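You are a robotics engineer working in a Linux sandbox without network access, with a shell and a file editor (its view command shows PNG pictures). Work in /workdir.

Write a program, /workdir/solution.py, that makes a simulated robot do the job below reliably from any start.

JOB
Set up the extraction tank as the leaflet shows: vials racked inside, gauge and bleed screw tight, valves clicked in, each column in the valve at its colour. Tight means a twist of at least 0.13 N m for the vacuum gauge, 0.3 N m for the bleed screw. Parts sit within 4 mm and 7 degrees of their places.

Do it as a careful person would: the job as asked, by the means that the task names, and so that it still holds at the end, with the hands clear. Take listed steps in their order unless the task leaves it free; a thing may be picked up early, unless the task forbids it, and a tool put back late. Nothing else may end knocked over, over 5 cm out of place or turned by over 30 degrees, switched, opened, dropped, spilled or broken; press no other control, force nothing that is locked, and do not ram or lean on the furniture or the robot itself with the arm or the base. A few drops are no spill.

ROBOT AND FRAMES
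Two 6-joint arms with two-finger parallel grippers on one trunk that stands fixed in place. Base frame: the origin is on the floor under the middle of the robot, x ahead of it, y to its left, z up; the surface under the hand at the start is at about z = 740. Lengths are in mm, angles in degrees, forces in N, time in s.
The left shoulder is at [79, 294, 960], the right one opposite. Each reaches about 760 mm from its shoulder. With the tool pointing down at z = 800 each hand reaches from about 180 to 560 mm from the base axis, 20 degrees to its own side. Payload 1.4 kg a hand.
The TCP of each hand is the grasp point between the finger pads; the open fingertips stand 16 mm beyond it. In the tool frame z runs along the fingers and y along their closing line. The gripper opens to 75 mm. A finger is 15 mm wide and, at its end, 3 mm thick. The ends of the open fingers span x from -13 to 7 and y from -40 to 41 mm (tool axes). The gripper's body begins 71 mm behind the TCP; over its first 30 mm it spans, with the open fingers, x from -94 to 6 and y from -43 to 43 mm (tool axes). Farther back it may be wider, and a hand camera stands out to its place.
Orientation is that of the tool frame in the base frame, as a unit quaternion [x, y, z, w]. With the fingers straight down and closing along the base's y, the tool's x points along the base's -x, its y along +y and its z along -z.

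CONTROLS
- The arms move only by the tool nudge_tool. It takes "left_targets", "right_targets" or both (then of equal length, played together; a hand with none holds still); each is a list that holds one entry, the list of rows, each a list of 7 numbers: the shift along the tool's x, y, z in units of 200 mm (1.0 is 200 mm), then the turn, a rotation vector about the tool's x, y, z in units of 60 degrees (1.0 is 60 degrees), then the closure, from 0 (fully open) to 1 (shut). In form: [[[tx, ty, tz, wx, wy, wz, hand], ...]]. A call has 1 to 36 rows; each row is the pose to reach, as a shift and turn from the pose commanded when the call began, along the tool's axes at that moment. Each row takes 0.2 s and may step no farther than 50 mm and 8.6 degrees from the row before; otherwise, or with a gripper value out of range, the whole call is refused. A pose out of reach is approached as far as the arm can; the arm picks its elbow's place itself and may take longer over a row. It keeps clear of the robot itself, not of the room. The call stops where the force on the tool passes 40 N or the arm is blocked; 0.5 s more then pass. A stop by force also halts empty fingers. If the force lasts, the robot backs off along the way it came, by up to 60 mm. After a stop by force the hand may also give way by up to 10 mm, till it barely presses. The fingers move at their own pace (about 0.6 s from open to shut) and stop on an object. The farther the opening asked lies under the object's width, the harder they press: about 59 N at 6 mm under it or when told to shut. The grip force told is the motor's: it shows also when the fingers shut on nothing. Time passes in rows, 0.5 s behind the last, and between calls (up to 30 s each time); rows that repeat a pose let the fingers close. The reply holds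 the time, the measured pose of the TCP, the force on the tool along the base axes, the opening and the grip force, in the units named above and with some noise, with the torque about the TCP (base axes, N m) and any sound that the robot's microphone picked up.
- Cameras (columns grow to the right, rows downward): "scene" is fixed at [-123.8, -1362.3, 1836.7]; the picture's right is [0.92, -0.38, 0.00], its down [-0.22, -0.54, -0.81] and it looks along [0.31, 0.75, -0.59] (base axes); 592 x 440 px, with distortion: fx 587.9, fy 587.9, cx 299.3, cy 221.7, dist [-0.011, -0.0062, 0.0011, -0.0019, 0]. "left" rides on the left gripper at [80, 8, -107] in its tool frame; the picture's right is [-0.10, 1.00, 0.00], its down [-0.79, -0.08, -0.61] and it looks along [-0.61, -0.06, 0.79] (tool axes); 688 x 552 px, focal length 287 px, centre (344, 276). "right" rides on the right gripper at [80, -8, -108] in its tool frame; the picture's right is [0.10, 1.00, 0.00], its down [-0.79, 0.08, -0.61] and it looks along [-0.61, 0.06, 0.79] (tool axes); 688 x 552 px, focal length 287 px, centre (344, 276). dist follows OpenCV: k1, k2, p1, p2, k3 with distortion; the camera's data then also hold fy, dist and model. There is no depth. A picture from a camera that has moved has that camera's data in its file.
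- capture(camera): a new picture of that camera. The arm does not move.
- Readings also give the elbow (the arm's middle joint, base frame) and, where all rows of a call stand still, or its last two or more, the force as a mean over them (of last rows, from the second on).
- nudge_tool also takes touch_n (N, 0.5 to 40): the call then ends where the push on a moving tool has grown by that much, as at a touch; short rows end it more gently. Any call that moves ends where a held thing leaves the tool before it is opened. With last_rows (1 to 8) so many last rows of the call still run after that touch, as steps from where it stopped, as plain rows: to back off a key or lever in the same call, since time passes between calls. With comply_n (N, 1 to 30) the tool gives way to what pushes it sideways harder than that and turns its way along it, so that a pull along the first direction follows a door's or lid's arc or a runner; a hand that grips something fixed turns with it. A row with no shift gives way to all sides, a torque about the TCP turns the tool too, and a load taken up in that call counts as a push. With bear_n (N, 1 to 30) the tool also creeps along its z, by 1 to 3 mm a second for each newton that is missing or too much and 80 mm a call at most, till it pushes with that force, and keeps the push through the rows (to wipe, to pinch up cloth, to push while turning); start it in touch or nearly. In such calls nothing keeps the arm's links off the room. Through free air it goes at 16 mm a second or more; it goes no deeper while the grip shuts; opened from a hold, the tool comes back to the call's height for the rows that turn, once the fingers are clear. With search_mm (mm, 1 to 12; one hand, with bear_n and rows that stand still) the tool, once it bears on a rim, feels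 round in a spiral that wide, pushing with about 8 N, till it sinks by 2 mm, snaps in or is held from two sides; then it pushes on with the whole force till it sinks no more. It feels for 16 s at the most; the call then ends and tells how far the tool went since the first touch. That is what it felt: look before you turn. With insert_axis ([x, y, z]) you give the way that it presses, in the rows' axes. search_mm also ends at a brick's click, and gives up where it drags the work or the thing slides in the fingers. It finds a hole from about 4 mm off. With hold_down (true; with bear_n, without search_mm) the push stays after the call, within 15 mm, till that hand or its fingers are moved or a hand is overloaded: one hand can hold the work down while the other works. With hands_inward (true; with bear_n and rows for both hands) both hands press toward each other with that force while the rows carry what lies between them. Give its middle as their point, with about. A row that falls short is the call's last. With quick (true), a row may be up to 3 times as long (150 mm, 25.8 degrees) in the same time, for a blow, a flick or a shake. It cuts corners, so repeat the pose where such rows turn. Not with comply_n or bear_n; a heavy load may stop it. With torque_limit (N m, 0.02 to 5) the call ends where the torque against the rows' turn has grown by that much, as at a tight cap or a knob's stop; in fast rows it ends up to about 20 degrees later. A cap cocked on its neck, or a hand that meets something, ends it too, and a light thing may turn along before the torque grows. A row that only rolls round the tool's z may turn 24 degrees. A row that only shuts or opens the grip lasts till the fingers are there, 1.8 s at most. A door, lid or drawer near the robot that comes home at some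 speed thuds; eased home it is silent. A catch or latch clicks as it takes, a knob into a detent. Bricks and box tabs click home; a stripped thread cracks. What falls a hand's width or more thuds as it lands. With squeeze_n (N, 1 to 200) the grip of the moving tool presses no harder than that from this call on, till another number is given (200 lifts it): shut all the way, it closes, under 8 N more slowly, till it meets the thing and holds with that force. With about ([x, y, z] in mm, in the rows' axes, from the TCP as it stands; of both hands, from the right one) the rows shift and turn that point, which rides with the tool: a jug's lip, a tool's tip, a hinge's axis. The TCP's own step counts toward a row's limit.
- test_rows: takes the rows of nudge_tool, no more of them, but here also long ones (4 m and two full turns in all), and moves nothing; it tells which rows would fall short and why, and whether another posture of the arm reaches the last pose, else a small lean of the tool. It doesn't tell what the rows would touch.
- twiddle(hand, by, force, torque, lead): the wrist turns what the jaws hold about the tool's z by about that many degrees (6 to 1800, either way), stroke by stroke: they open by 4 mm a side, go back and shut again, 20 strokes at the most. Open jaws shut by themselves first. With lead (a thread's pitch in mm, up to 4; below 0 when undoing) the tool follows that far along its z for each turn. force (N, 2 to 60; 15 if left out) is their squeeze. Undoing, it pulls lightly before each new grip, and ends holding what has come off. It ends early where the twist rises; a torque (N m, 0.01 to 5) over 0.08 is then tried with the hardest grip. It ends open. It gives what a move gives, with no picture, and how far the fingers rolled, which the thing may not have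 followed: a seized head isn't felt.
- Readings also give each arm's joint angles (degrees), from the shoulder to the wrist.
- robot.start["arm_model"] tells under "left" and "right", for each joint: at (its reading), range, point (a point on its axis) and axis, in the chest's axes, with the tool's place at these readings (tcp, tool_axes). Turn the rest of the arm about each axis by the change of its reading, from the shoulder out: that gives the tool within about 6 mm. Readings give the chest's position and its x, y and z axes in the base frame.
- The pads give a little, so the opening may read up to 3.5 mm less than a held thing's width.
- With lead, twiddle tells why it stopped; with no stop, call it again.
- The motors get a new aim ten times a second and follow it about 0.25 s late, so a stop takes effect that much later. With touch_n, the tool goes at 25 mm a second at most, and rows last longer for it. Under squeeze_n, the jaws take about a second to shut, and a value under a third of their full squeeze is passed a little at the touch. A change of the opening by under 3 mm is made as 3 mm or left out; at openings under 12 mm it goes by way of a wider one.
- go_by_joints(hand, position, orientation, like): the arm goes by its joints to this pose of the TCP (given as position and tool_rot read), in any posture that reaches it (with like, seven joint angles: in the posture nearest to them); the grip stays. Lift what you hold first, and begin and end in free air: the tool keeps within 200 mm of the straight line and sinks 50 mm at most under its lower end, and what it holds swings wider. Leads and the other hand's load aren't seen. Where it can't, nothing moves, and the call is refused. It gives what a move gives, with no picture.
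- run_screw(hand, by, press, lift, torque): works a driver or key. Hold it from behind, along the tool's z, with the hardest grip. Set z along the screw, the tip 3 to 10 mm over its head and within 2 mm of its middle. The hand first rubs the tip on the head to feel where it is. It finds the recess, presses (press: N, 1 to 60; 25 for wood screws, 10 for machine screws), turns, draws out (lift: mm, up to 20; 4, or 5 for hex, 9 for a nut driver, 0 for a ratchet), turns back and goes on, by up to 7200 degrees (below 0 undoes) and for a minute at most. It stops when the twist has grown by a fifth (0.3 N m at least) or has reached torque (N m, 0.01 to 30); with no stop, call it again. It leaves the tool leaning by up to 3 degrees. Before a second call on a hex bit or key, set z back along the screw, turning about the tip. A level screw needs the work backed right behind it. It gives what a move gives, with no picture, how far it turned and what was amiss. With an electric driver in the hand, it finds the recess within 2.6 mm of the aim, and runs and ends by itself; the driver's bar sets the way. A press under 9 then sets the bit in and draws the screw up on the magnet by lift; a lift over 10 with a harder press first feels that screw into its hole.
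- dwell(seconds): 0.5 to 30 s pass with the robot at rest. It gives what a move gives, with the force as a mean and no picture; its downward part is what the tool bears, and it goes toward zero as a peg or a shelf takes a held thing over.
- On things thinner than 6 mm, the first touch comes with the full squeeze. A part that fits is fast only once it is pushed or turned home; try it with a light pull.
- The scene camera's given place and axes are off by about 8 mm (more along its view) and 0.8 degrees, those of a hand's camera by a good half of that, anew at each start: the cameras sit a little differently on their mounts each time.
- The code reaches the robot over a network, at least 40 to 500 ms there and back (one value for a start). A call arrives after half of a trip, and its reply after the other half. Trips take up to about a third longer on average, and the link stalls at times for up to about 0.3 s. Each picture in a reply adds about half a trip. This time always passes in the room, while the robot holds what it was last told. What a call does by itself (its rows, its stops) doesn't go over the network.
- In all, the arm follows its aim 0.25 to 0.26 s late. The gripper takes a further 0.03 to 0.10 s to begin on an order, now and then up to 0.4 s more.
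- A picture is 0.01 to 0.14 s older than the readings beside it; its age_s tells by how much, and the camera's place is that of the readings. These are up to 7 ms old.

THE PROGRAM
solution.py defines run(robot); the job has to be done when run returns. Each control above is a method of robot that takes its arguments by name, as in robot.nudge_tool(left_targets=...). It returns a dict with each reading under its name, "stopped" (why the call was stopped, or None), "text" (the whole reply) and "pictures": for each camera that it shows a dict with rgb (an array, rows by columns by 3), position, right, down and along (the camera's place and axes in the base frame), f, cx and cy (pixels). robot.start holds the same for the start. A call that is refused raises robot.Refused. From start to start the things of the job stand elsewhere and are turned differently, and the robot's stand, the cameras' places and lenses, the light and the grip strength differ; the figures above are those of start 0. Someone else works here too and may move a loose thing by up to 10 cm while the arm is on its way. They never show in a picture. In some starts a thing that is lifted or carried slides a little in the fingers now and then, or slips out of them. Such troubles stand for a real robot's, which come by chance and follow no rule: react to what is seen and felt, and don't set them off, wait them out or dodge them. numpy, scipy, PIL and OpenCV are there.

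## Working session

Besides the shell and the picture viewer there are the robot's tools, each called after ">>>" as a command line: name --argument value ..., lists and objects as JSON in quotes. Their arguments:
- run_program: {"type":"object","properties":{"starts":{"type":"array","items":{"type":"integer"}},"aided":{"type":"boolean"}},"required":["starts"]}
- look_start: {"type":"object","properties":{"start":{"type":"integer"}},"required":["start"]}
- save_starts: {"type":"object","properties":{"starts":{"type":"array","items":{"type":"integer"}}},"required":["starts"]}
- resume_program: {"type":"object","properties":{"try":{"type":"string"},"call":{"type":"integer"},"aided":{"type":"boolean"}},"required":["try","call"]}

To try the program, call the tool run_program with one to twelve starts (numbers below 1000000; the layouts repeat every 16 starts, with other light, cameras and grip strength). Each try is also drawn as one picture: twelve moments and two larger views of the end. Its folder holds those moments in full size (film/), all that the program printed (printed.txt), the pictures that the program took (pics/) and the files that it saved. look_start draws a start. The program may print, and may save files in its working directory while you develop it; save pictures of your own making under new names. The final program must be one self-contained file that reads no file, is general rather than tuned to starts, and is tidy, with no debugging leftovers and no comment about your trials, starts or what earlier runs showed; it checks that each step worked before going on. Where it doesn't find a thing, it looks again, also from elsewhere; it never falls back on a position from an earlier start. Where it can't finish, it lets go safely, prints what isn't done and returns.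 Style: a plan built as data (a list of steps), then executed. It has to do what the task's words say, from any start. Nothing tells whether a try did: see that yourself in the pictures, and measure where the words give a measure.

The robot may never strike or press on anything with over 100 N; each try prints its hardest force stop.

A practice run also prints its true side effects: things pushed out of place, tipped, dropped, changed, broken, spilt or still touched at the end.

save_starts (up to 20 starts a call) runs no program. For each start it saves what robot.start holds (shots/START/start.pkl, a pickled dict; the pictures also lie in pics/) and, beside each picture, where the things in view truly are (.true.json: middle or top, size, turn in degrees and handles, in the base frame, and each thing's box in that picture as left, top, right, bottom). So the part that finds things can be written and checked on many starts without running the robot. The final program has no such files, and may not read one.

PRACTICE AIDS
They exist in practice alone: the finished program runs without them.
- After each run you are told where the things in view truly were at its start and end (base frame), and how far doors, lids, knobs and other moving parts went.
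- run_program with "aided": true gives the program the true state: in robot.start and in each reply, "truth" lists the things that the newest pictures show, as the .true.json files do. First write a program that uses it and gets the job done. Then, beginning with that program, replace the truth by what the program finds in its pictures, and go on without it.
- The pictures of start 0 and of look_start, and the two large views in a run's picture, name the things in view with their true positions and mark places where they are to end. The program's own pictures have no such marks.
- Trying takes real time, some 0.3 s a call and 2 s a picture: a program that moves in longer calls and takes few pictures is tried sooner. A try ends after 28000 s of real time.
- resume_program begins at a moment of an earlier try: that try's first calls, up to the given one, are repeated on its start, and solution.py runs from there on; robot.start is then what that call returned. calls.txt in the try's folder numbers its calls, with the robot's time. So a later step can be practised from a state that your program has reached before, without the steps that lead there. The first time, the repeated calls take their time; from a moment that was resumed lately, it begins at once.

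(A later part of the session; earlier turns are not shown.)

```bash
cd /workdir; cat src/i_job.py; cat dev/rep.py dev/vw.py dev/st.py dev/head.py
```

```text
# ---------------------------------------------------------------- the job

HANDY = 400                                       # where the tank is best worked on, ahead of the robot
NEAREST = 222                                     # any nearer, and the robot's body hinders the hands at the rack or the lid


class Job:
    """The steps of the leaflet. Each one looks at what is done already, so it can be run again."""

    def __init__(self, robot):
        self.body = Body(robot)
        self.belief = Belief(self.body, robot.start["pictures"])
        self.arms = Arms(self.body, self.belief)
        self.eyes = Eyes(self.body, self.belief, self.arms)
        self.hands = Hands(self.body, self.belief, self.arms, self.eyes)
        self.parts = self.eyes.parts
        self.tank, self.rack, self.lid = (self.parts[kind][0] for kind in ("tank", "rack", "lid"))

    def survey(self):
        if self.belief.edge is None:
            self.eyes.survey()
        for thing in (self.tank, self.rack):
            self.eyes.review(thing)

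    def berth(self, thing, wanted, sliding, stuck):
        """The frame nearest to a wanted x that a long thing can take, and the small parts that are in its way."""
        start, others = thing.pose(), [other for other in self.belief.known() if other.parent is None and other is not thing]
        outline = Shape(brick(thing.shape.half[0], thing.shape.half[1], (-10, 200), "black"))
        clouds = [apply(other.pose(), other.shape.cloud) for other in others]
        fixed = np.array([other.big or other in stuck for other in others])
        R = spin(90 * np.sign(start[1, 0]))
        best = abs(start[0, 3] - wanted) - 8, start, []
        for aside in range(-40, 41, 5):
            for x in np.linspace(wanted, start[0, 3], int(abs(start[0, 3] - wanted) / 3) + 1):
                if abs(x - wanted) > best[0]:
                    break
                goal = frame([x, start[1, 3] + aside, BENCH], R)
                way = [inverse(blend(start, goal, s)) for s in (np.linspace(0.3, 1, 4) if sliding else [1])]
                touched = np.array([min(outline.distance(apply(T, cloud)).min() for T in way) for cloud in clouds]) < 6 + 2 * sliding
                if not (touched & fixed).any():
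                    cost = abs(x - wanted) + 0.15 * abs(aside) + 15 * touched.sum()
                    if cost < best[0]:
                        best = cost, goal, [other for other, hit in zip(others, touched) if hit]
                    break
        return best[1:]

    def lane(self, places):
        return np.abs(places[:, 1] - self.tank.middle()[1]) < 200

    def draw_tank(self, farthest):
        """Makes room in front of the tank and slides it toward the robot; the foremost part gives way only for a farthest x."""
        self.eyes.review(self.tank)
        row = [thing for thing in (self.rack, self.lid) if thing.parent is None and thing.middle()[0] < self.tank.middle()[0]]
        row = sorted(row, key=lambda thing: thing.middle()[0]) + [self.tank]
        gaps = [a.shape.half[1] + b.shape.half[1] + 10 for a, b in zip(row, row[1:])]
        wanted = np.clip(row[0].middle()[0] + sum(gaps) if gaps else HANDY, HANDY, farthest)
        if self.tank.pose()[0, 3] < wanted + 20:
            return
        stuck = []
        for k, thing in enumerate(row):
            for _ in range(7):
                self.eyes.review(thing)
                now, front = thing.pose()[0, 3], self.belief.edge + 0.55 * thing.shape.half[1]
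                goal, in_the_way = self.berth(thing, max(min(now, wanted - sum(gaps[k:])), front, NEAREST), thing is self.tank, stuck)
                if abs(now - goal[0, 3]) < 10:
                    break
                if in_the_way:
                    stuck += [other for other in in_the_way
                              if not (self.lane(other.middle()[None])[0] and self.hands.put_aside(other, self.lane, self.port(0)))]
                elif thing is self.tank:
                    self.hands.draw(thing, goal)
                else:
                    self.hands.move(thing, Seat(None, goal, 8))

    def in_tank(self, thing, height, depth, slack):
        """Sees to it that the rack or the lid is in the tank, whichever way round it lies now."""
        self.eyes.review(thing)
        flipped = thing.pose()[:3, 0] @ self.tank.pose()[:3, 0] < 0
        self.hands.bring(thing, Seat(self.tank, frame([0, 0, height], spin(180 * flipped)), depth, slack))

    def from_left(self, k):
        """The number of the port that is the kth from the robot's left."""
        return k if self.lid.pose()[1, 0] < 0 else len(SLOTS) - 1 - k

    def port(self, k):
        return Seat(self.lid, frame([SLOTS[self.from_left(k)], 0, 15.6]), 10, 8.8, "snap")

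    def bring_one(self, kind, seat):
        """Sees to it that one of several like things is in a seat, taking the handiest that can be got."""
        def bother(thing):
            if thing.lost:
                return np.inf
            if thing.fast or thing.parent is seat.host:
                return 0
            return thing.middle()[0] + 300 * (thing.pose()[2, 2] < 0.9) + 100 * len(thing.failed)

        free = [thing for thing in self.parts[kind] if thing.goal is None or gap(thing.goal.frame, seat.frame)[0] < 1]
        for thing in free:
            thing.goal = None
        *first, last = sorted(free, key=bother)[:2]
        for thing in first:
            try:
                return self.hands.bring(thing, seat)
            except Trouble as trouble:
                if thing.parent is seat.host:
                    raise
                print("Taking another %s, since %s." % (kind, trouble))
                thing.goal = None
                self.hands.recover()
        self.hands.bring(last, seat)

    def set_rack(self):
        self.in_tank(self.rack, 13.5, 80, 5.5)

    def rack_vial(self, k):
        self.bring_one("vial", Seat(self.rack, frame([SLOTS[k], 0, 5]), 46.7, 4))

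    def set_lid(self):
        self.in_tank(self.lid, 88.5, 6, 3.3)

    def screw_on(self, kind, x, slack):
        thing, seat = self.parts[kind][0], Seat(self.lid, frame([x, 0, 26]), 11, slack, "thread")
        self.set_lid()
        self.hands.bring(thing, seat)
        self.hands.tighten(thing, seat)

    def click_valve(self, k):
        self.set_lid()
        self.bring_one("valve", self.port(k))

    def set_column(self, k):
        """The row is filled from its far end, so that no column is carried over another or hidden by it."""
        self.set_lid()
        k = self.from_left(len(SLOTS) - 1 - k)
        self.hands.bring(self.parts[COLOURS[k]][0], Seat(self.lid, frame([SLOTS[k], 0, 38.6]), 9, 4.5))

    def inspect(self, *kinds):
        """Looks the tank over from several sides, and puts right what isn't in its place."""
        for _ in range(3):
            place = apply(self.tank.pose(), 100 * UP)
            views = self.eyes.circle(self.eyes.nearest_hand(place), self.tank, place)
            sights = self.eyes.sights(views)
            amiss = [thing for kind in kinds for thing in self.parts[kind]
                     if not (is_seated(thing, thing.goal) and is_shown(thing, sights)) or self.eyes.slide(views, thing)]
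            for thing in amiss:
                self.eyes.relocate(thing)
            amiss = [thing for thing in amiss if not is_seated(thing, thing.goal)]
            if not amiss:
                return
            for thing in amiss:
                self.hands.bring(thing, thing.goal)
        raise Trouble("the %s doesn't stay in its place" % amiss[0].name)

    def stand_clear(self):
        self.hands.recover()
        for hand in self.belief.hands.values():
            self.arms.park(hand)


PLAN = [
    ("finding the parts", Job.survey),
    ("drawing the tank within reach", Job.draw_tank, 470),
    ("the rack in the tank", Job.set_rack),
    ("drawing the tank nearer", Job.draw_tank, HANDY),
    *[("vial %d in the rack" % (k + 1), Job.rack_vial, k) for k in range(5)],
    ("checking the vials", Job.inspect, "rack", "vial"),
    ("the lid on the tank", Job.set_lid),
    ("the vacuum gauge screwed tight", Job.screw_on, "gauge", -STUD, 7),
    ("the bleed screw screwed tight", Job.screw_on, "screw", STUD, 11),
    *[("valve %d clicked in" % (k + 1), Job.click_valve, k) for k in range(5)],
    *[("column %d in its valve" % (k + 1), Job.set_column, k) for k in range(5)],
    ("checking the lid and the columns", Job.inspect, "lid", *COLOURS),
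]


def perform(job, words, action, *arguments):
    """Runs a step, up to three times, whatever goes wrong in it; says whether it has worked."""
    for _ in range(3):
        try:
            job.hands.recover()
            action(job, *arguments)
            return True
        except Exception as trouble:
            print("Trouble with %s: %s." % (words, trouble))
    return False


def run(robot):
    job = Job(robot)
    done = next((k for k, step in enumerate(PLAN) if not perform(job, *step)), len(PLAN))
    perform(job, "standing clear", Job.stand_clear)
    if done < len(PLAN):
        print("Not done: %s." % "; ".join(step[0] for step in PLAN[done:]))
    else:
        print("The tank is set up.")
from lib import *
import time
from truth import things as truth_things
class End(Exception): pass
def load_calls(run):
    start,calls=pickle.load(open(f'/workdir/runs/{run}/calls.pkl','rb'))
    files=sorted((f for f in glob.glob(f'/workdir/runs/{run}/pics/*.png') if not os.path.basename(f).startswith('000_')),key=lambda f:int(os.path.basename(f).split('_')[0]))
    for c in calls:
        if c[0]=='capture' and not isinstance(c[2],str):
            for p in c[2]['pictures'].values():
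                if isinstance(p['rgb'],int): p['rgb']=files[p['rgb']]
    return start,calls
class Replay:
    Refused=KeyError
    def __init__(s,run):
        s.start,s.calls=load_calls(run); s.k=0; s.npic=0
    def __getattr__(s,name):
        def call(**k):
            if s.k>=len(s.calls): raise End()
            n,k0,r=s.calls[s.k][:3]; s.k+=1
            if n!=name: raise End('diverged at %d: %s for %s'%(s.k,name,n))
            s.npic+=name=='capture'
            return full(r)
        return call
def full(r):
    if r.get('pictures'): r=dict(r); r['pictures']={n:{**p,'rgb':np.ascontiguousarray(cv2.imread(p['rgb'])[...,::-1]) if isinstance(p['rgb'],str) else cv2.imdecode(p['rgb'],-1)} for n,p in r['pictures'].items()}
    return r
def setup(robot):
    body=Body(robot); B=Belief(body,robot.start['pictures']); arms=Arms(body,B); return body,B,arms,Eyes(body,B,arms)
def shots_of(run):
    "(hand, picture, readings) of every capture"
    R=Replay(run); body=Body(R); out=[]
    for c in R.calls:
        n,k,r=c[:3]
        if isinstance(r,str) or n=='test_rows': continue
        if n=='capture': out.append((k['camera'],full(r)['pictures'][k['camera']],c[3] if len(c)>3 else body.readings()))
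        else: body.take(r)
    return R.start,out
def offline_survey(run):
    start,S=shots_of(run); body,B,arms,eyes=setup(FakeRobot(start)); V=[]; left=list(S)
    def views_of(hand,looks,origin=(0,0)):
        for _ in looks:
            if not left or left[0][0]!=hand.name: return
            n,p,r=left.pop(0); V.append(View(B,hand,p,r)); V[-1].grey=hand.grey; yield V[-1]
    eyes.doubts=[]; _r=eyes.replay
    def replay(views): eyes.last=_r(views); return eyes.last
    eyes.replay=replay; eyes.bears_out=lambda t,v:eyes.doubts.append(t) or True
    eyes.views_of=views_of; eyes.survey(); return B,eyes,V
def wire(view,B,things,s=2,gain=150):
    B.advance(view.readings); eye=view.hand.camera.pose()
    im=np.ascontiguousarray(cv2.resize(np.clip(view.image*gain,0,255).astype(np.uint8)[...,::-1],None,fx=s,fy=s,interpolation=cv2.INTER_CUBIC))
    for t in things:
        T=t.pose(); pts=t.shape.edges(apply(inverse(T),eye[:3,3]),3)[0]; px,l=view.project(eye,apply(T,pts))
        for p in px[(l[:,2]>30)&view.inside(px)]: cv2.circle(im,tuple(np.round(((p+.5)*s-.5)*16).astype(int)),10,(0,255,0),-1,cv2.LINE_AA,4)
    return np.ascontiguousarray(im[::-1,::-1])
def compare(B,s):
    TT=truth_things(s%16); C=np.array([t['centre'] for t in TT]); lid=B.things[2]
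    W=[T for k,T in true_things(s) if k=='lid'][0]@inverse(lid.pose()); o=[]
    for t in B.things[2:]:
        if t.lost: o.append(t.kind[:3]+':LOST'); continue
        c=apply(W,t.middle()); d=np.linalg.norm(C-c,axis=1).min()
        if d>4 and t.kind not in('strip','tray'): o.append('%s:%.1f'%(t.kind[:3],d) if d<15 else '%s(%d,%d,%d)'%(t.kind[:3],*c))
    return ' '.join(o)
"""views_at(run, step, a, b): the job at a step, and Views of the captures with call numbers a..b"""
import sys; sys.path.insert(0,'/workdir/dev')
import rep
from st import *
def views_at(run,step,a,b):
    job=job_at(run,step); start,calls=rep.load_calls(run); body=Body(Fake(start)); V=[]
    for k,c in enumerate(calls[:b]):
        n,kw,r=c[:3]
        if isinstance(r,str) or n=='test_rows': continue
        if n!='capture': body.take(r)
        elif k+1>=a: V.append(View(job.belief,job.belief.hands[kw['camera']],rep.full(r)['pictures'][kw['camera']],body.readings())); V[-1].call=k+1
    return job,V
"""job_at(run, step): the present source with the belief of an earlier run at a step"""
import sys,pickle,glob,os
sys.path.insert(0,'/workdir/dev')
src=''.join(open(f).read() for f in sorted(glob.glob('/workdir/src/*.py')))
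open('/tmp/all2.py','w').write(src); os.chdir('/tmp'); exec(compile(src,'/tmp/all2.py','exec')); exec(compile(open('/workdir/dev/head.py').read(),'head','exec')); LOG=sys.stdout; print=_print
class Fake:
    def __init__(s,st): s.start=st
def job_at(run,part):
    S=[s for n,s in pickle.load(open(f'/workdir/runs/{run}/states.pkl','rb')) if part in n][0]
    job=Job(Fake(pickle.load(open(f'/workdir/runs/{run}/calls.pkl','rb'))[0])); restore(job,S); return job

# ======== development only
import pickle, time, sys, traceback, re
np.set_printoptions(precision=1,suppress=True,linewidth=190)
LOG=open('log.txt','w'); REC=[None]; LOOKS=[]; TRUTH=[]; STATES=[]
def say(*a): print('%4d %5.0f'%(len(REC[0].calls),REC[0].clock) if REC[0] else '',*a,file=LOG,flush=True)
class Recorder:
    """keeps every call and reply, so that a run can be replayed offline"""
    def __init__(s,robot): s.r=robot; s.start=robot.start; s.Refused=robot.Refused; s.calls=[]; s.npic=0; s.clock=0; REC[0]=s
    def __getattr__(s,name):
        def call(**k):
            if s.clock>min(LIMIT,T0[0]+STEP_LIMIT): raise Overtime()
            try: r=getattr(s.r,name)(**k)
            except s.r.Refused as e: s.calls.append((name,k,str(e))); say('REFUSED',name,e); raise
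            small=r
            if r.get('pictures'): small={**r,'pictures':{n:{**p,'rgb':s.npic} for n,p in r['pictures'].items()}}
            s.calls.append((name,k,small)); s.npic+=name=='capture'; s.clock=r.get('clock',s.clock)
            if r.get('truth'): TRUTH[:]=r['truth']
            if name not in('capture','test_rows'):
                t=' | '.join(l for l in r['text'].split('\n') if l.strip() and not l.startswith(('stops so','hardest')) and ('reach' in l or not re.match(r'(clock|left|right|chest)[ _:]',l)))
                if t or r['stopped']: say('     <%s>'%name,r['stopped'] or '',t[:400])
            return r
        return call
    def save(s):
        pickle.dump((dict(s.start),s.calls),open('calls.pkl','wb')); pickle.dump(LOOKS,open('looks.pkl','wb')); pickle.dump(STATES,open('states.pkl','wb'))
def dump(belief):
    return dict(things=[(t.kind,None if t.local is None else t.pose(),t.sunk_to,t.lost) for t in belief.things if t.shape],area=belief.area,
                hands={n:(h.errors,h.camera.local) for n,h in belief.hands.items()})
def state(job):
    B=job.belief; idx=lambda t:None if t is None else t.name if isinstance(t,Hand) else B.things.index(t)
    return dict(call=len(REC[0].calls),things=[(t.kind,t.local,idx(t.parent),t.lost,t.sunk_to,t.fast,t.goal and tuple(t.goal._replace(host=idx(t.goal.host)))) for t in B.things],area=B.area,edge=B.edge,cov=B.cov.astype(np.float32),
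                hands={n:dict(errors=h.errors,grey=h.grey,held=idx(h.held),gripped=h.gripped,drive={k:np.copy(v) for k,v in vars(h.drive).items() if k not in('chain','name')}) for n,h in B.hands.items()})
def restore(job,S):
    B=job.belief; get=lambda i:None if i is None else B.hands[i] if isinstance(i,str) else B.things[i]
    for t,(k,local,parent,lost,sunk,fast,goal) in zip(B.things,S['things']): t.local,t.parent,t.lost,t.sunk_to,t.fast,t.goal=local,get(parent),lost,sunk,fast,goal and Seat(get(goal[0]),*goal[1:])
    B.area,B.cov=S['area'],S['cov'].astype(float); B.edge=S.get('edge',B.area[0,0])
    for n,h in B.hands.items():
        d=S['hands'][n]; h.errors,h.grey,h.held,h.gripped=d['errors'],d['grey'],get(d['held']),d['gripped']
        for k,v in d['drive'].items(): setattr(h.drive,k,v if v.ndim else v.item())
        h.q,h.opening=h.drive.q,h.drive.opening
def true(name):
    return [(t['centre'],t['yaw'],t['tilt']) for t in TRUTH if name in t['name']]
def which(robot):
    S={0:-123.8,1:343.5,2:180.3,3:-171.7,4:141.2,5:171.1,6:-85.6,7:166.2,8:221.7,9:230.7,10:51.,11:19.2,12:-40.2,13:57.6,14:71.9,15:260.1}
    return min(S,key=lambda k:abs(S[k]-robot.start['pictures']['scene']['position'][0]))
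def trace(cls,name,after=None,before=None):
    if not hasattr(cls,name): return
    f=getattr(cls,name)
    def g(self,*a,**k):
        b=before(self,*a,**k) if before else None
        r=f(self,*a,**k)
        if after:
            t=after(self,r,b,*a,**k)
            if t: say(*t)
        return r
    setattr(cls,name,g)
def rel(t,seat):
    return t.pose()[:3,3]-seat_frame(seat)[:3,3], 'lean %.1f'%offset_from(t,seat)[2]
def posed(T): return '(%d %d %d y%.0f p%.0f)'%(*T[:3,3],heading(T[:3,1])-90,np.degrees(np.arctan2(T[:3,2]@cross(T[:3,1],UP),-T[2,2])))
def alpha(g): return np.degrees(np.arctan2(g.frame[0,2],-g.frame[2,2]))
def _look(s,r,b,hand,*a,**k):
    LOOKS.append(dict(call=len(REC[0].calls),eye=hand.camera.pose(),things=[(t.kind,t.pose(),r.get(t)) for t in s.belief.known()]))
    held=[h.held for h in s.belief.hands.values() if h.held]
    o=['  look',hand.name[0],' '.join('%s%.2f'%(t.kind[:3],v) for t,v in r.items() if v<.6 or t in held)]
    if held and b is not None: o+=['shift',held[0].local[:3,3]-b[:3,3],'%.1fdeg'%gap(held[0].local,b)[1]]
    return o
trace(Eyes,'look',_look,lambda s,hand,*a,**k:next((h.held.local for h in s.belief.hands.values() if h.held),None))
trace(Eyes,'side_look',lambda s,r,b,h,p:['  side look',b,'->',off(h),'lean %.1f'%offset_from(h.held,SEAT[0])[2]],lambda s,h,p:off(h))
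trace(Eyes,'relocate',lambda s,r,b,t,*a,**k:['  RELOCATED' if t.lost or b is None or norm(b-t.middle())>4 else '  stays',t.kind,b,'->',t.middle(),'axis',t.pose()[:3,2],'LOST'*bool(t.lost),t.parent and t.parent.kind],lambda s,t,*a,**k:(say('  relocate',t.kind),None if t.local is None else t.middle())[1])
trace(Eyes,'slide',lambda s,r,b,v,t:r and ['  SLID',t.kind,len(v),r[1]])
trace(Eyes,'bears_out',lambda s,r,b,t,v:['  found' if r else '  PHANTOM',t.kind,t.middle()])
trace(Eyes,'comb',None,lambda s,t,*a:say('  COMB',t.kind))
_shown=is_shown
def is_shown(t,sights,*a):
    r=_shown(t,sights,*a)
    if not r: say('  not shown',t.kind,t.middle(),[round(sh[t],2) for sh in sights if t in sh])
    return r
trace(Planner,'plan',lambda s,r,b,seat,*a,**k:[' plan',s.thing.kind,s.thing.middle(),'axis',s.thing.pose()[:3,2]]+([r[1].name,'a%.0f w%.0f'%(alpha(r[2]),r[2].width),apply(r[2].frame,PADS),'cost %.1f'%r[0],'' if r[3] is seat else 'STOP %s %s'%(seat_frame(r[3])[:3,3],r[3].host and r[3].host.kind)] if r else ['NO PLAN'])+['TIGHT'*(s.tight<0),'%.1fs'%(time.process_time()-b)],lambda *a,**k:time.process_time())
trace(Hands,'upright_grip',lambda s,r,b,t,*a:[' upright',t.kind,r[0].name,'a%.0f'%alpha(r[1]),apply(r[1].frame,PADS)])
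trace(Hands,'straddle',lambda s,r,b,h,t,g,*a,**k:['  straddle',posed(r.frame),'err',(h.pose()-r.frame)[:3,3],'open %.0f'%r.opening] if r else ['  MOVED',t.kind])
trace(Hands,'grasp',lambda s,r,b,h,t,g,*a,**k:r and ['  grasp %.1f/%.1f %.0fN'%(h.opening,g.width,h.drive.grip_force)])
trace(Hands,'carry',lambda s,r,b,h,seat,*a,**k:['  carry',posed(h.pose()),'open %.1f'%h.opening,*rel(h.held,seat)])
SEAT=[None]
trace(Hands,'carry',None,lambda s,h,seat:SEAT.__setitem__(0,seat))
trace(Hands,'grasp',lambda s,r,b,h,t,g:r and t.kind=='valve' and t.goal and abs(h.source.frame[2,2])>.9 and ['  axis before',h.source.frame[:3,2]*57])
trace(Hands,'click',None,lambda s,h,t,g,seat:SEAT.__setitem__(0,seat))
def off(h):
    T=seat_frame(SEAT[0]); return h.held.pose()[:3,3]-T[:3,3]
trace(Hands,'lower',lambda s,r,b,h,g,*a,**k:['   lower',b,'->',off(h),'F',h.drive.force],lambda s,h,g,*a,**k:off(h))
trace(Hands,'bear',lambda s,r,b,h,f0,f1:f1 and h.held and ['    push %.0f'%f1,off(h),'F',h.drive.force,'lean %.1f'%offset_from(h.held,SEAT[0])[2]])
trace(Hands,'swing',lambda s,r,b,h,T,c,a0,a1,n=0,*a,**k:n and ['   swing %.0f..%.0f'%(a0,a1),r,'at %.0f'%np.degrees(angle_about(UP,T[:3,1],h.pose()[:3,1])),'ft %.2f'%h.drive.torque[2],'err',(h.pose()-turned(T,c,a1))[:3,3],'o %.1f %.0fN'%(h.opening,h.drive.grip_force)])
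trace(Eyes,'front_edge',lambda s,r,b,v:['  bench at %.0f, parts from %.0f'%(r,s.belief.area[0,0])])
trace(Hands,'has_entered',lambda s,r,b,h,seat,*a,**k:['  entered' if r else '  NOT ENTERED',*rel(h.held,seat),'fast'*bool(h.held.fast)])
trace(Hands,'transfer',lambda s,r,b,h,t,g,seat:[' put' if r else ' NOT PUT',t.kind,*rel(t,seat)])
trace(Hands,'tighten',lambda s,r,b,t,seat:[' tightened',t.kind,*rel(t,seat)])
trace(Hands,'abandon',None,lambda s,h:say('  ABANDON',h.held.kind))
trace(Hands,'draw',lambda s,r,b,t,g,*a,**k:[' drawn',b,'->',t.pose()[:3,3],'goal',g[:3,3],'yaw %.1f'%heading(t.pose()[:3,0])],lambda s,t,*a,**k:t.pose()[:3,3])
trace(Eyes,'check_ends',lambda s,r,b,v,t:b@t.pose()[:3,2]<0 and ['  FLIPPED',t.kind,t.middle()],lambda s,v,t:t.pose()[:3,2])
trace(Eyes,'has_come_along',lambda s,r,b,*a:r and ['  CAME ALONG'])
trace(Hands,'sink',lambda s,r,b,h,*a:['   sink',b,'->',off(h),'F',h.drive.force],lambda s,h,*a:off(h))
LIMIT=3400; STEP_LIMIT=750; T0=[0]
class Overtime(BaseException): pass
def execute(robot,plan,S=None):
    robot=Recorder(robot); job=Job(robot); failed=0
    if S: restore(job,S)
    try:
        for step in plan:
            say('STEP',step[0]); T0[0]=robot.clock; STATES.append((step[0],state(job)))
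            if not perform(job,*step):
                STATES.append(('failed',state(job))); print('FAILED',step[0]); failed+=1
                break
            if step[1] is Job.survey: pickle.dump(dump(job.belief),open('survey.pkl','wb')); say('lost',[t.kind for t in job.belief.things if t.lost])
            robot.save()
        perform(job,'clear',Job.stand_clear)
        for t in job.belief.known():
            if t.parent is not None: say('final',t.kind,t.local[:3,3],t.local[:3,2]*57)
    except (Exception,Overtime): say(traceback.format_exc()); print(traceback.format_exc()[-300:])
    finally: robot.save(); _print('clock %.0f pics %d cpu %.0f'%(robot.clock,robot.npic,time.process_time()))
def run(robot): execute(robot,PLAN)
_print=print
def print(*a,**k):
    if 'file' not in k: say('PRINT',*a)
    if 'file' not in k and sys.exc_info()[0] not in(None,Trouble,Overtime): say('BUG',traceback.format_exc())
    _print(*a,**k)
```

```bash
cd /workdir; cat dev/crop.py dev/show.py; grep -n "STEP\|PRINT\|NOT \|REFUSED\|RELOC\|MOVED\|leant\|COMB\|FLIPPED\|CAME\|SLID\|PHANTOM\|BUG\|bench at\|not shown\|lost" runs/019_start61/log.txt | head -60
```

```text
import sys; sys.path.insert(0,'/workdir/dev')
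from rep import *
# crop.py run x,y,z calls.. : crops round a point by the nominal camera
run=sys.argv[1]; P=np.array(eval(sys.argv[2]),float); calls=load_calls(run)[1]; ims=[]
ks=[k for k in range(int(sys.argv[3]),int(sys.argv[4])) if calls[k][0]=='capture']
for k in ks:
    p=list(full(calls[k][2])['pictures'].values())[0]; d=P-np.array(p['position']); l=np.array([d@p['right'],d@p['down'],d@p['along']])
    if l[2]<30: continue
    px=np.array([p['cx'],p['cy']])+p['f']*l[:2]/l[2]
    if not(20<px[0]<668 and 20<px[1]<532) or norm(d)>float(sys.argv[5]): continue
    r=60; x,y=int(np.clip(px[0],r,688-r)),int(np.clip(px[1],r,552-r))
    im=np.ascontiguousarray(cv2.resize(p['rgb'][y-r:y+r,x-r:x+r,::-1],None,fx=2.5,fy=2.5,interpolation=cv2.INTER_CUBIC)[::-1,::-1]); cv2.putText(im,'%d %dmm'%(k+1,norm(d)),(4,14),0,.5,(0,255,255),1); ims.append(im)
sheet(ims[:15],5,'v/a.png')
"""show.py run call[,call..] [scale] [crop radius] [kind]: pictures of a run with the belief drawn in"""
from rep import *
def picture(run,call,s=1.,r=None,kind=None,wire=True,cache={}):
    if run not in cache: cache[run]=load_calls(run)[1],pickle.load(open(f'runs/{run}/looks.pkl','rb'))
    calls,L=cache[run]; k=max(i for i in range(min(call,len(calls))) if calls[i][0]=='capture'); p=list(full(calls[k][2])['pictures'].values())[0]
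    im=np.ascontiguousarray(cv2.resize(p['rgb'][...,::-1],None,fx=s,fy=s,interpolation=cv2.INTER_CUBIC)); c=np.array([344,276]); at=np.array([344,150])
    for l in [l for l in L if l['call']==k+1]:
        eye=l['eye']; best=1e9
        for kd,T,sh in l['things']:
            P=(apply(T,SHAPES[kd].edges(apply(inverse(T),eye[:3,3]),3 if s<3 else 1.5)[0])-eye[:3,3])@eye[:3,:3]; P=P[P[:,2]>30]
            px=c-.5+p['f']*P[:,:2]/P[:,2:]
            if kd==kind and len(P) and P[:,2].mean()<best: best=P[:,2].mean(); at=px.mean(0)
            for q in px[(np.abs(px-c)<400).all(1)] if wire else (): cv2.circle(im,tuple(np.round(((q+.5)*s-.5)*16).astype(int)),int(7*s**.5),(0,255,0) if sh is None or sh>.55 else (0,0,255),-1,cv2.LINE_AA,4)
    if r: x,y=int(np.clip(at[0],r,688-r)*s),int(np.clip(at[1],r,552-r)*s); r=int(r*s); im=im[y-r:y+r,x-r:x+r]
    im=np.ascontiguousarray(im[::-1,::-1]); cv2.putText(im,'%s %d'%(run[-7:],k+1),(4,14),0,.45,(0,255,255),1); return im
if __name__=='__main__':
    a=sys.argv[1:]; s=float(a[2]) if len(a)>2 else .7; r=int(a[3]) if len(a)>3 else None
    ims=[picture(a[0],int(c.rstrip('n')),s,r,a[4] if len(a)>4 else None,c[-1]!='n') for c in a[1].split(',')]
    sheet(ims,max(1,min(len(ims),1500//ims[0].shape[1])),'v/a.png')
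1:   0     0 STEP finding the parts
2:  28    55   not shown gauge [ 283.4 -488.6  756.5] [0.66, 0.59]
4:  62   176   not shown valve [ 115.  -451.2  747.2] [0.65]
5:  70   232   not shown valve [ 114.5 -451.   747.3] [0.02, 0.0]
6:  70   232   not shown valve [ 114.6 -451.   747.3] []
7:  70   232   PHANTOM valve [ 114.6 -451.   747.3]
8:  70   232   bench at 152, parts from 179
9:  70   232 lost ['valve']
10:  70   232 STEP drawing the tank within reach
25: 103   310 STEP the rack in the tank
40: 127   357 STEP drawing the tank nearer
41: 127   357 STEP vial 1 in the rack
55: 150   398 STEP vial 2 in the rack
71: 177   447 STEP vial 3 in the rack
85: 198   482 STEP vial 4 in the rack
99: 221   519 STEP vial 5 in the rack
113: 243   554 STEP checking the vials
114: 249   568 STEP the lid on the tank
128: 268   600 STEP the vacuum gauge screwed tight
140: 288   647   NOT ENTERED [ 1.6 -1.6  9.9] lean 0.4 
163: 369   830 STEP the bleed screw screwed tight
203: 503  1195 STEP valve 1 clicked in
223: 529  1249 STEP valve 2 clicked in
244: 556  1311 STEP valve 3 clicked in
265: 585  1371 STEP valve 4 clicked in
305: 656  1541 STEP valve 5 clicked in
306: 656  1541   COMB valve
307: 684  1627   not shown valve [ 598.6 -233.7  749. ] [0.12, 0.48, 0.17]
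308: 684  1627   not shown valve [ 598.6 -233.7  749. ] []
309: 684  1627   PHANTOM valve [ 598.6 -233.7  749. ]
310: 704  1722   not shown valve [ 150.5 -359.8  756.1] [0.08, 0.62]
311: 704  1722   not shown valve [ 150.5 -359.8  756.1] []
312: 704  1722   PHANTOM valve [ 150.5 -359.8  756.1]
313: 712  1771   not shown valve [  95.6 -479.2  747.5] [0.22, 0.03, 0.02]
314: 712  1771   not shown valve [  95.6 -479.2  747.5] []
315: 712  1771   PHANTOM valve [  95.6 -479.2  747.5]
316: 734  1847   not shown valve [ 142.9 -115.7  747.3] [0.42]
317: 734  1847   not shown valve [ 149.4 -173.5  748.6] [0.52]
318: 734  1847   PHANTOM valve [ 149.4 -173.5  748.6]
319: 742  1899   not shown valve [ 148.5 -173.3  747.1] [0.51, 0.01]
320: 742  1899   not shown valve [ 148.5 -173.3  747.1] []
321: 742  1899   PHANTOM valve [ 148.5 -173.3  747.1]
322: 742  1899 PRINT Trouble with valve 5 clicked in: the valve is nowhere to be seen.
324: 756  1959   not shown valve [149.5 -82.2 746.5] [0.4]
325: 756  1959   not shown valve [137.4 -65.6 747.2] [0.42]
326: 756  1959   PHANTOM valve [137.4 -65.6 747.2]
327: 756  1959   COMB valve
328: 774  2018   not shown valve [ 147.3 -212.9  756.1] [0.37, 0.05]
329: 774  2018   not shown valve [ 147.3 -212.9  756.1] []
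330: 774  2018   PHANTOM valve [ 147.3 -212.9  756.1]
331: 783  2062   not shown valve [232.8  49.2 747.3] [0.39, 0.45, 0.5]
332: 783  2062   not shown valve [232.9  49.2 747.3] []
333: 783  2062   PHANTOM valve [232.9  49.2 747.3]
334: 800  2128   not shown valve [147.6  47.  747.5] [0.26, 0.27]
335: 800  2128   not shown valve [149.9  57.  747.6] [0.47, 0.47]
336: 800  2128   PHANTOM valve [149.9  57.  747.6]
337: 821  2236   not shown valve [ 151.4 -344.5  756.1] [0.12, 0.64]
338: 821  2236   not shown valve [ 151.4 -344.5  756.1] []
339: 821  2236   PHANTOM valve [ 151.4 -344.5  756.1]
340: 829  2290   not shown valve [148.4  59.3 746.9] [0.51, 0.39]
```

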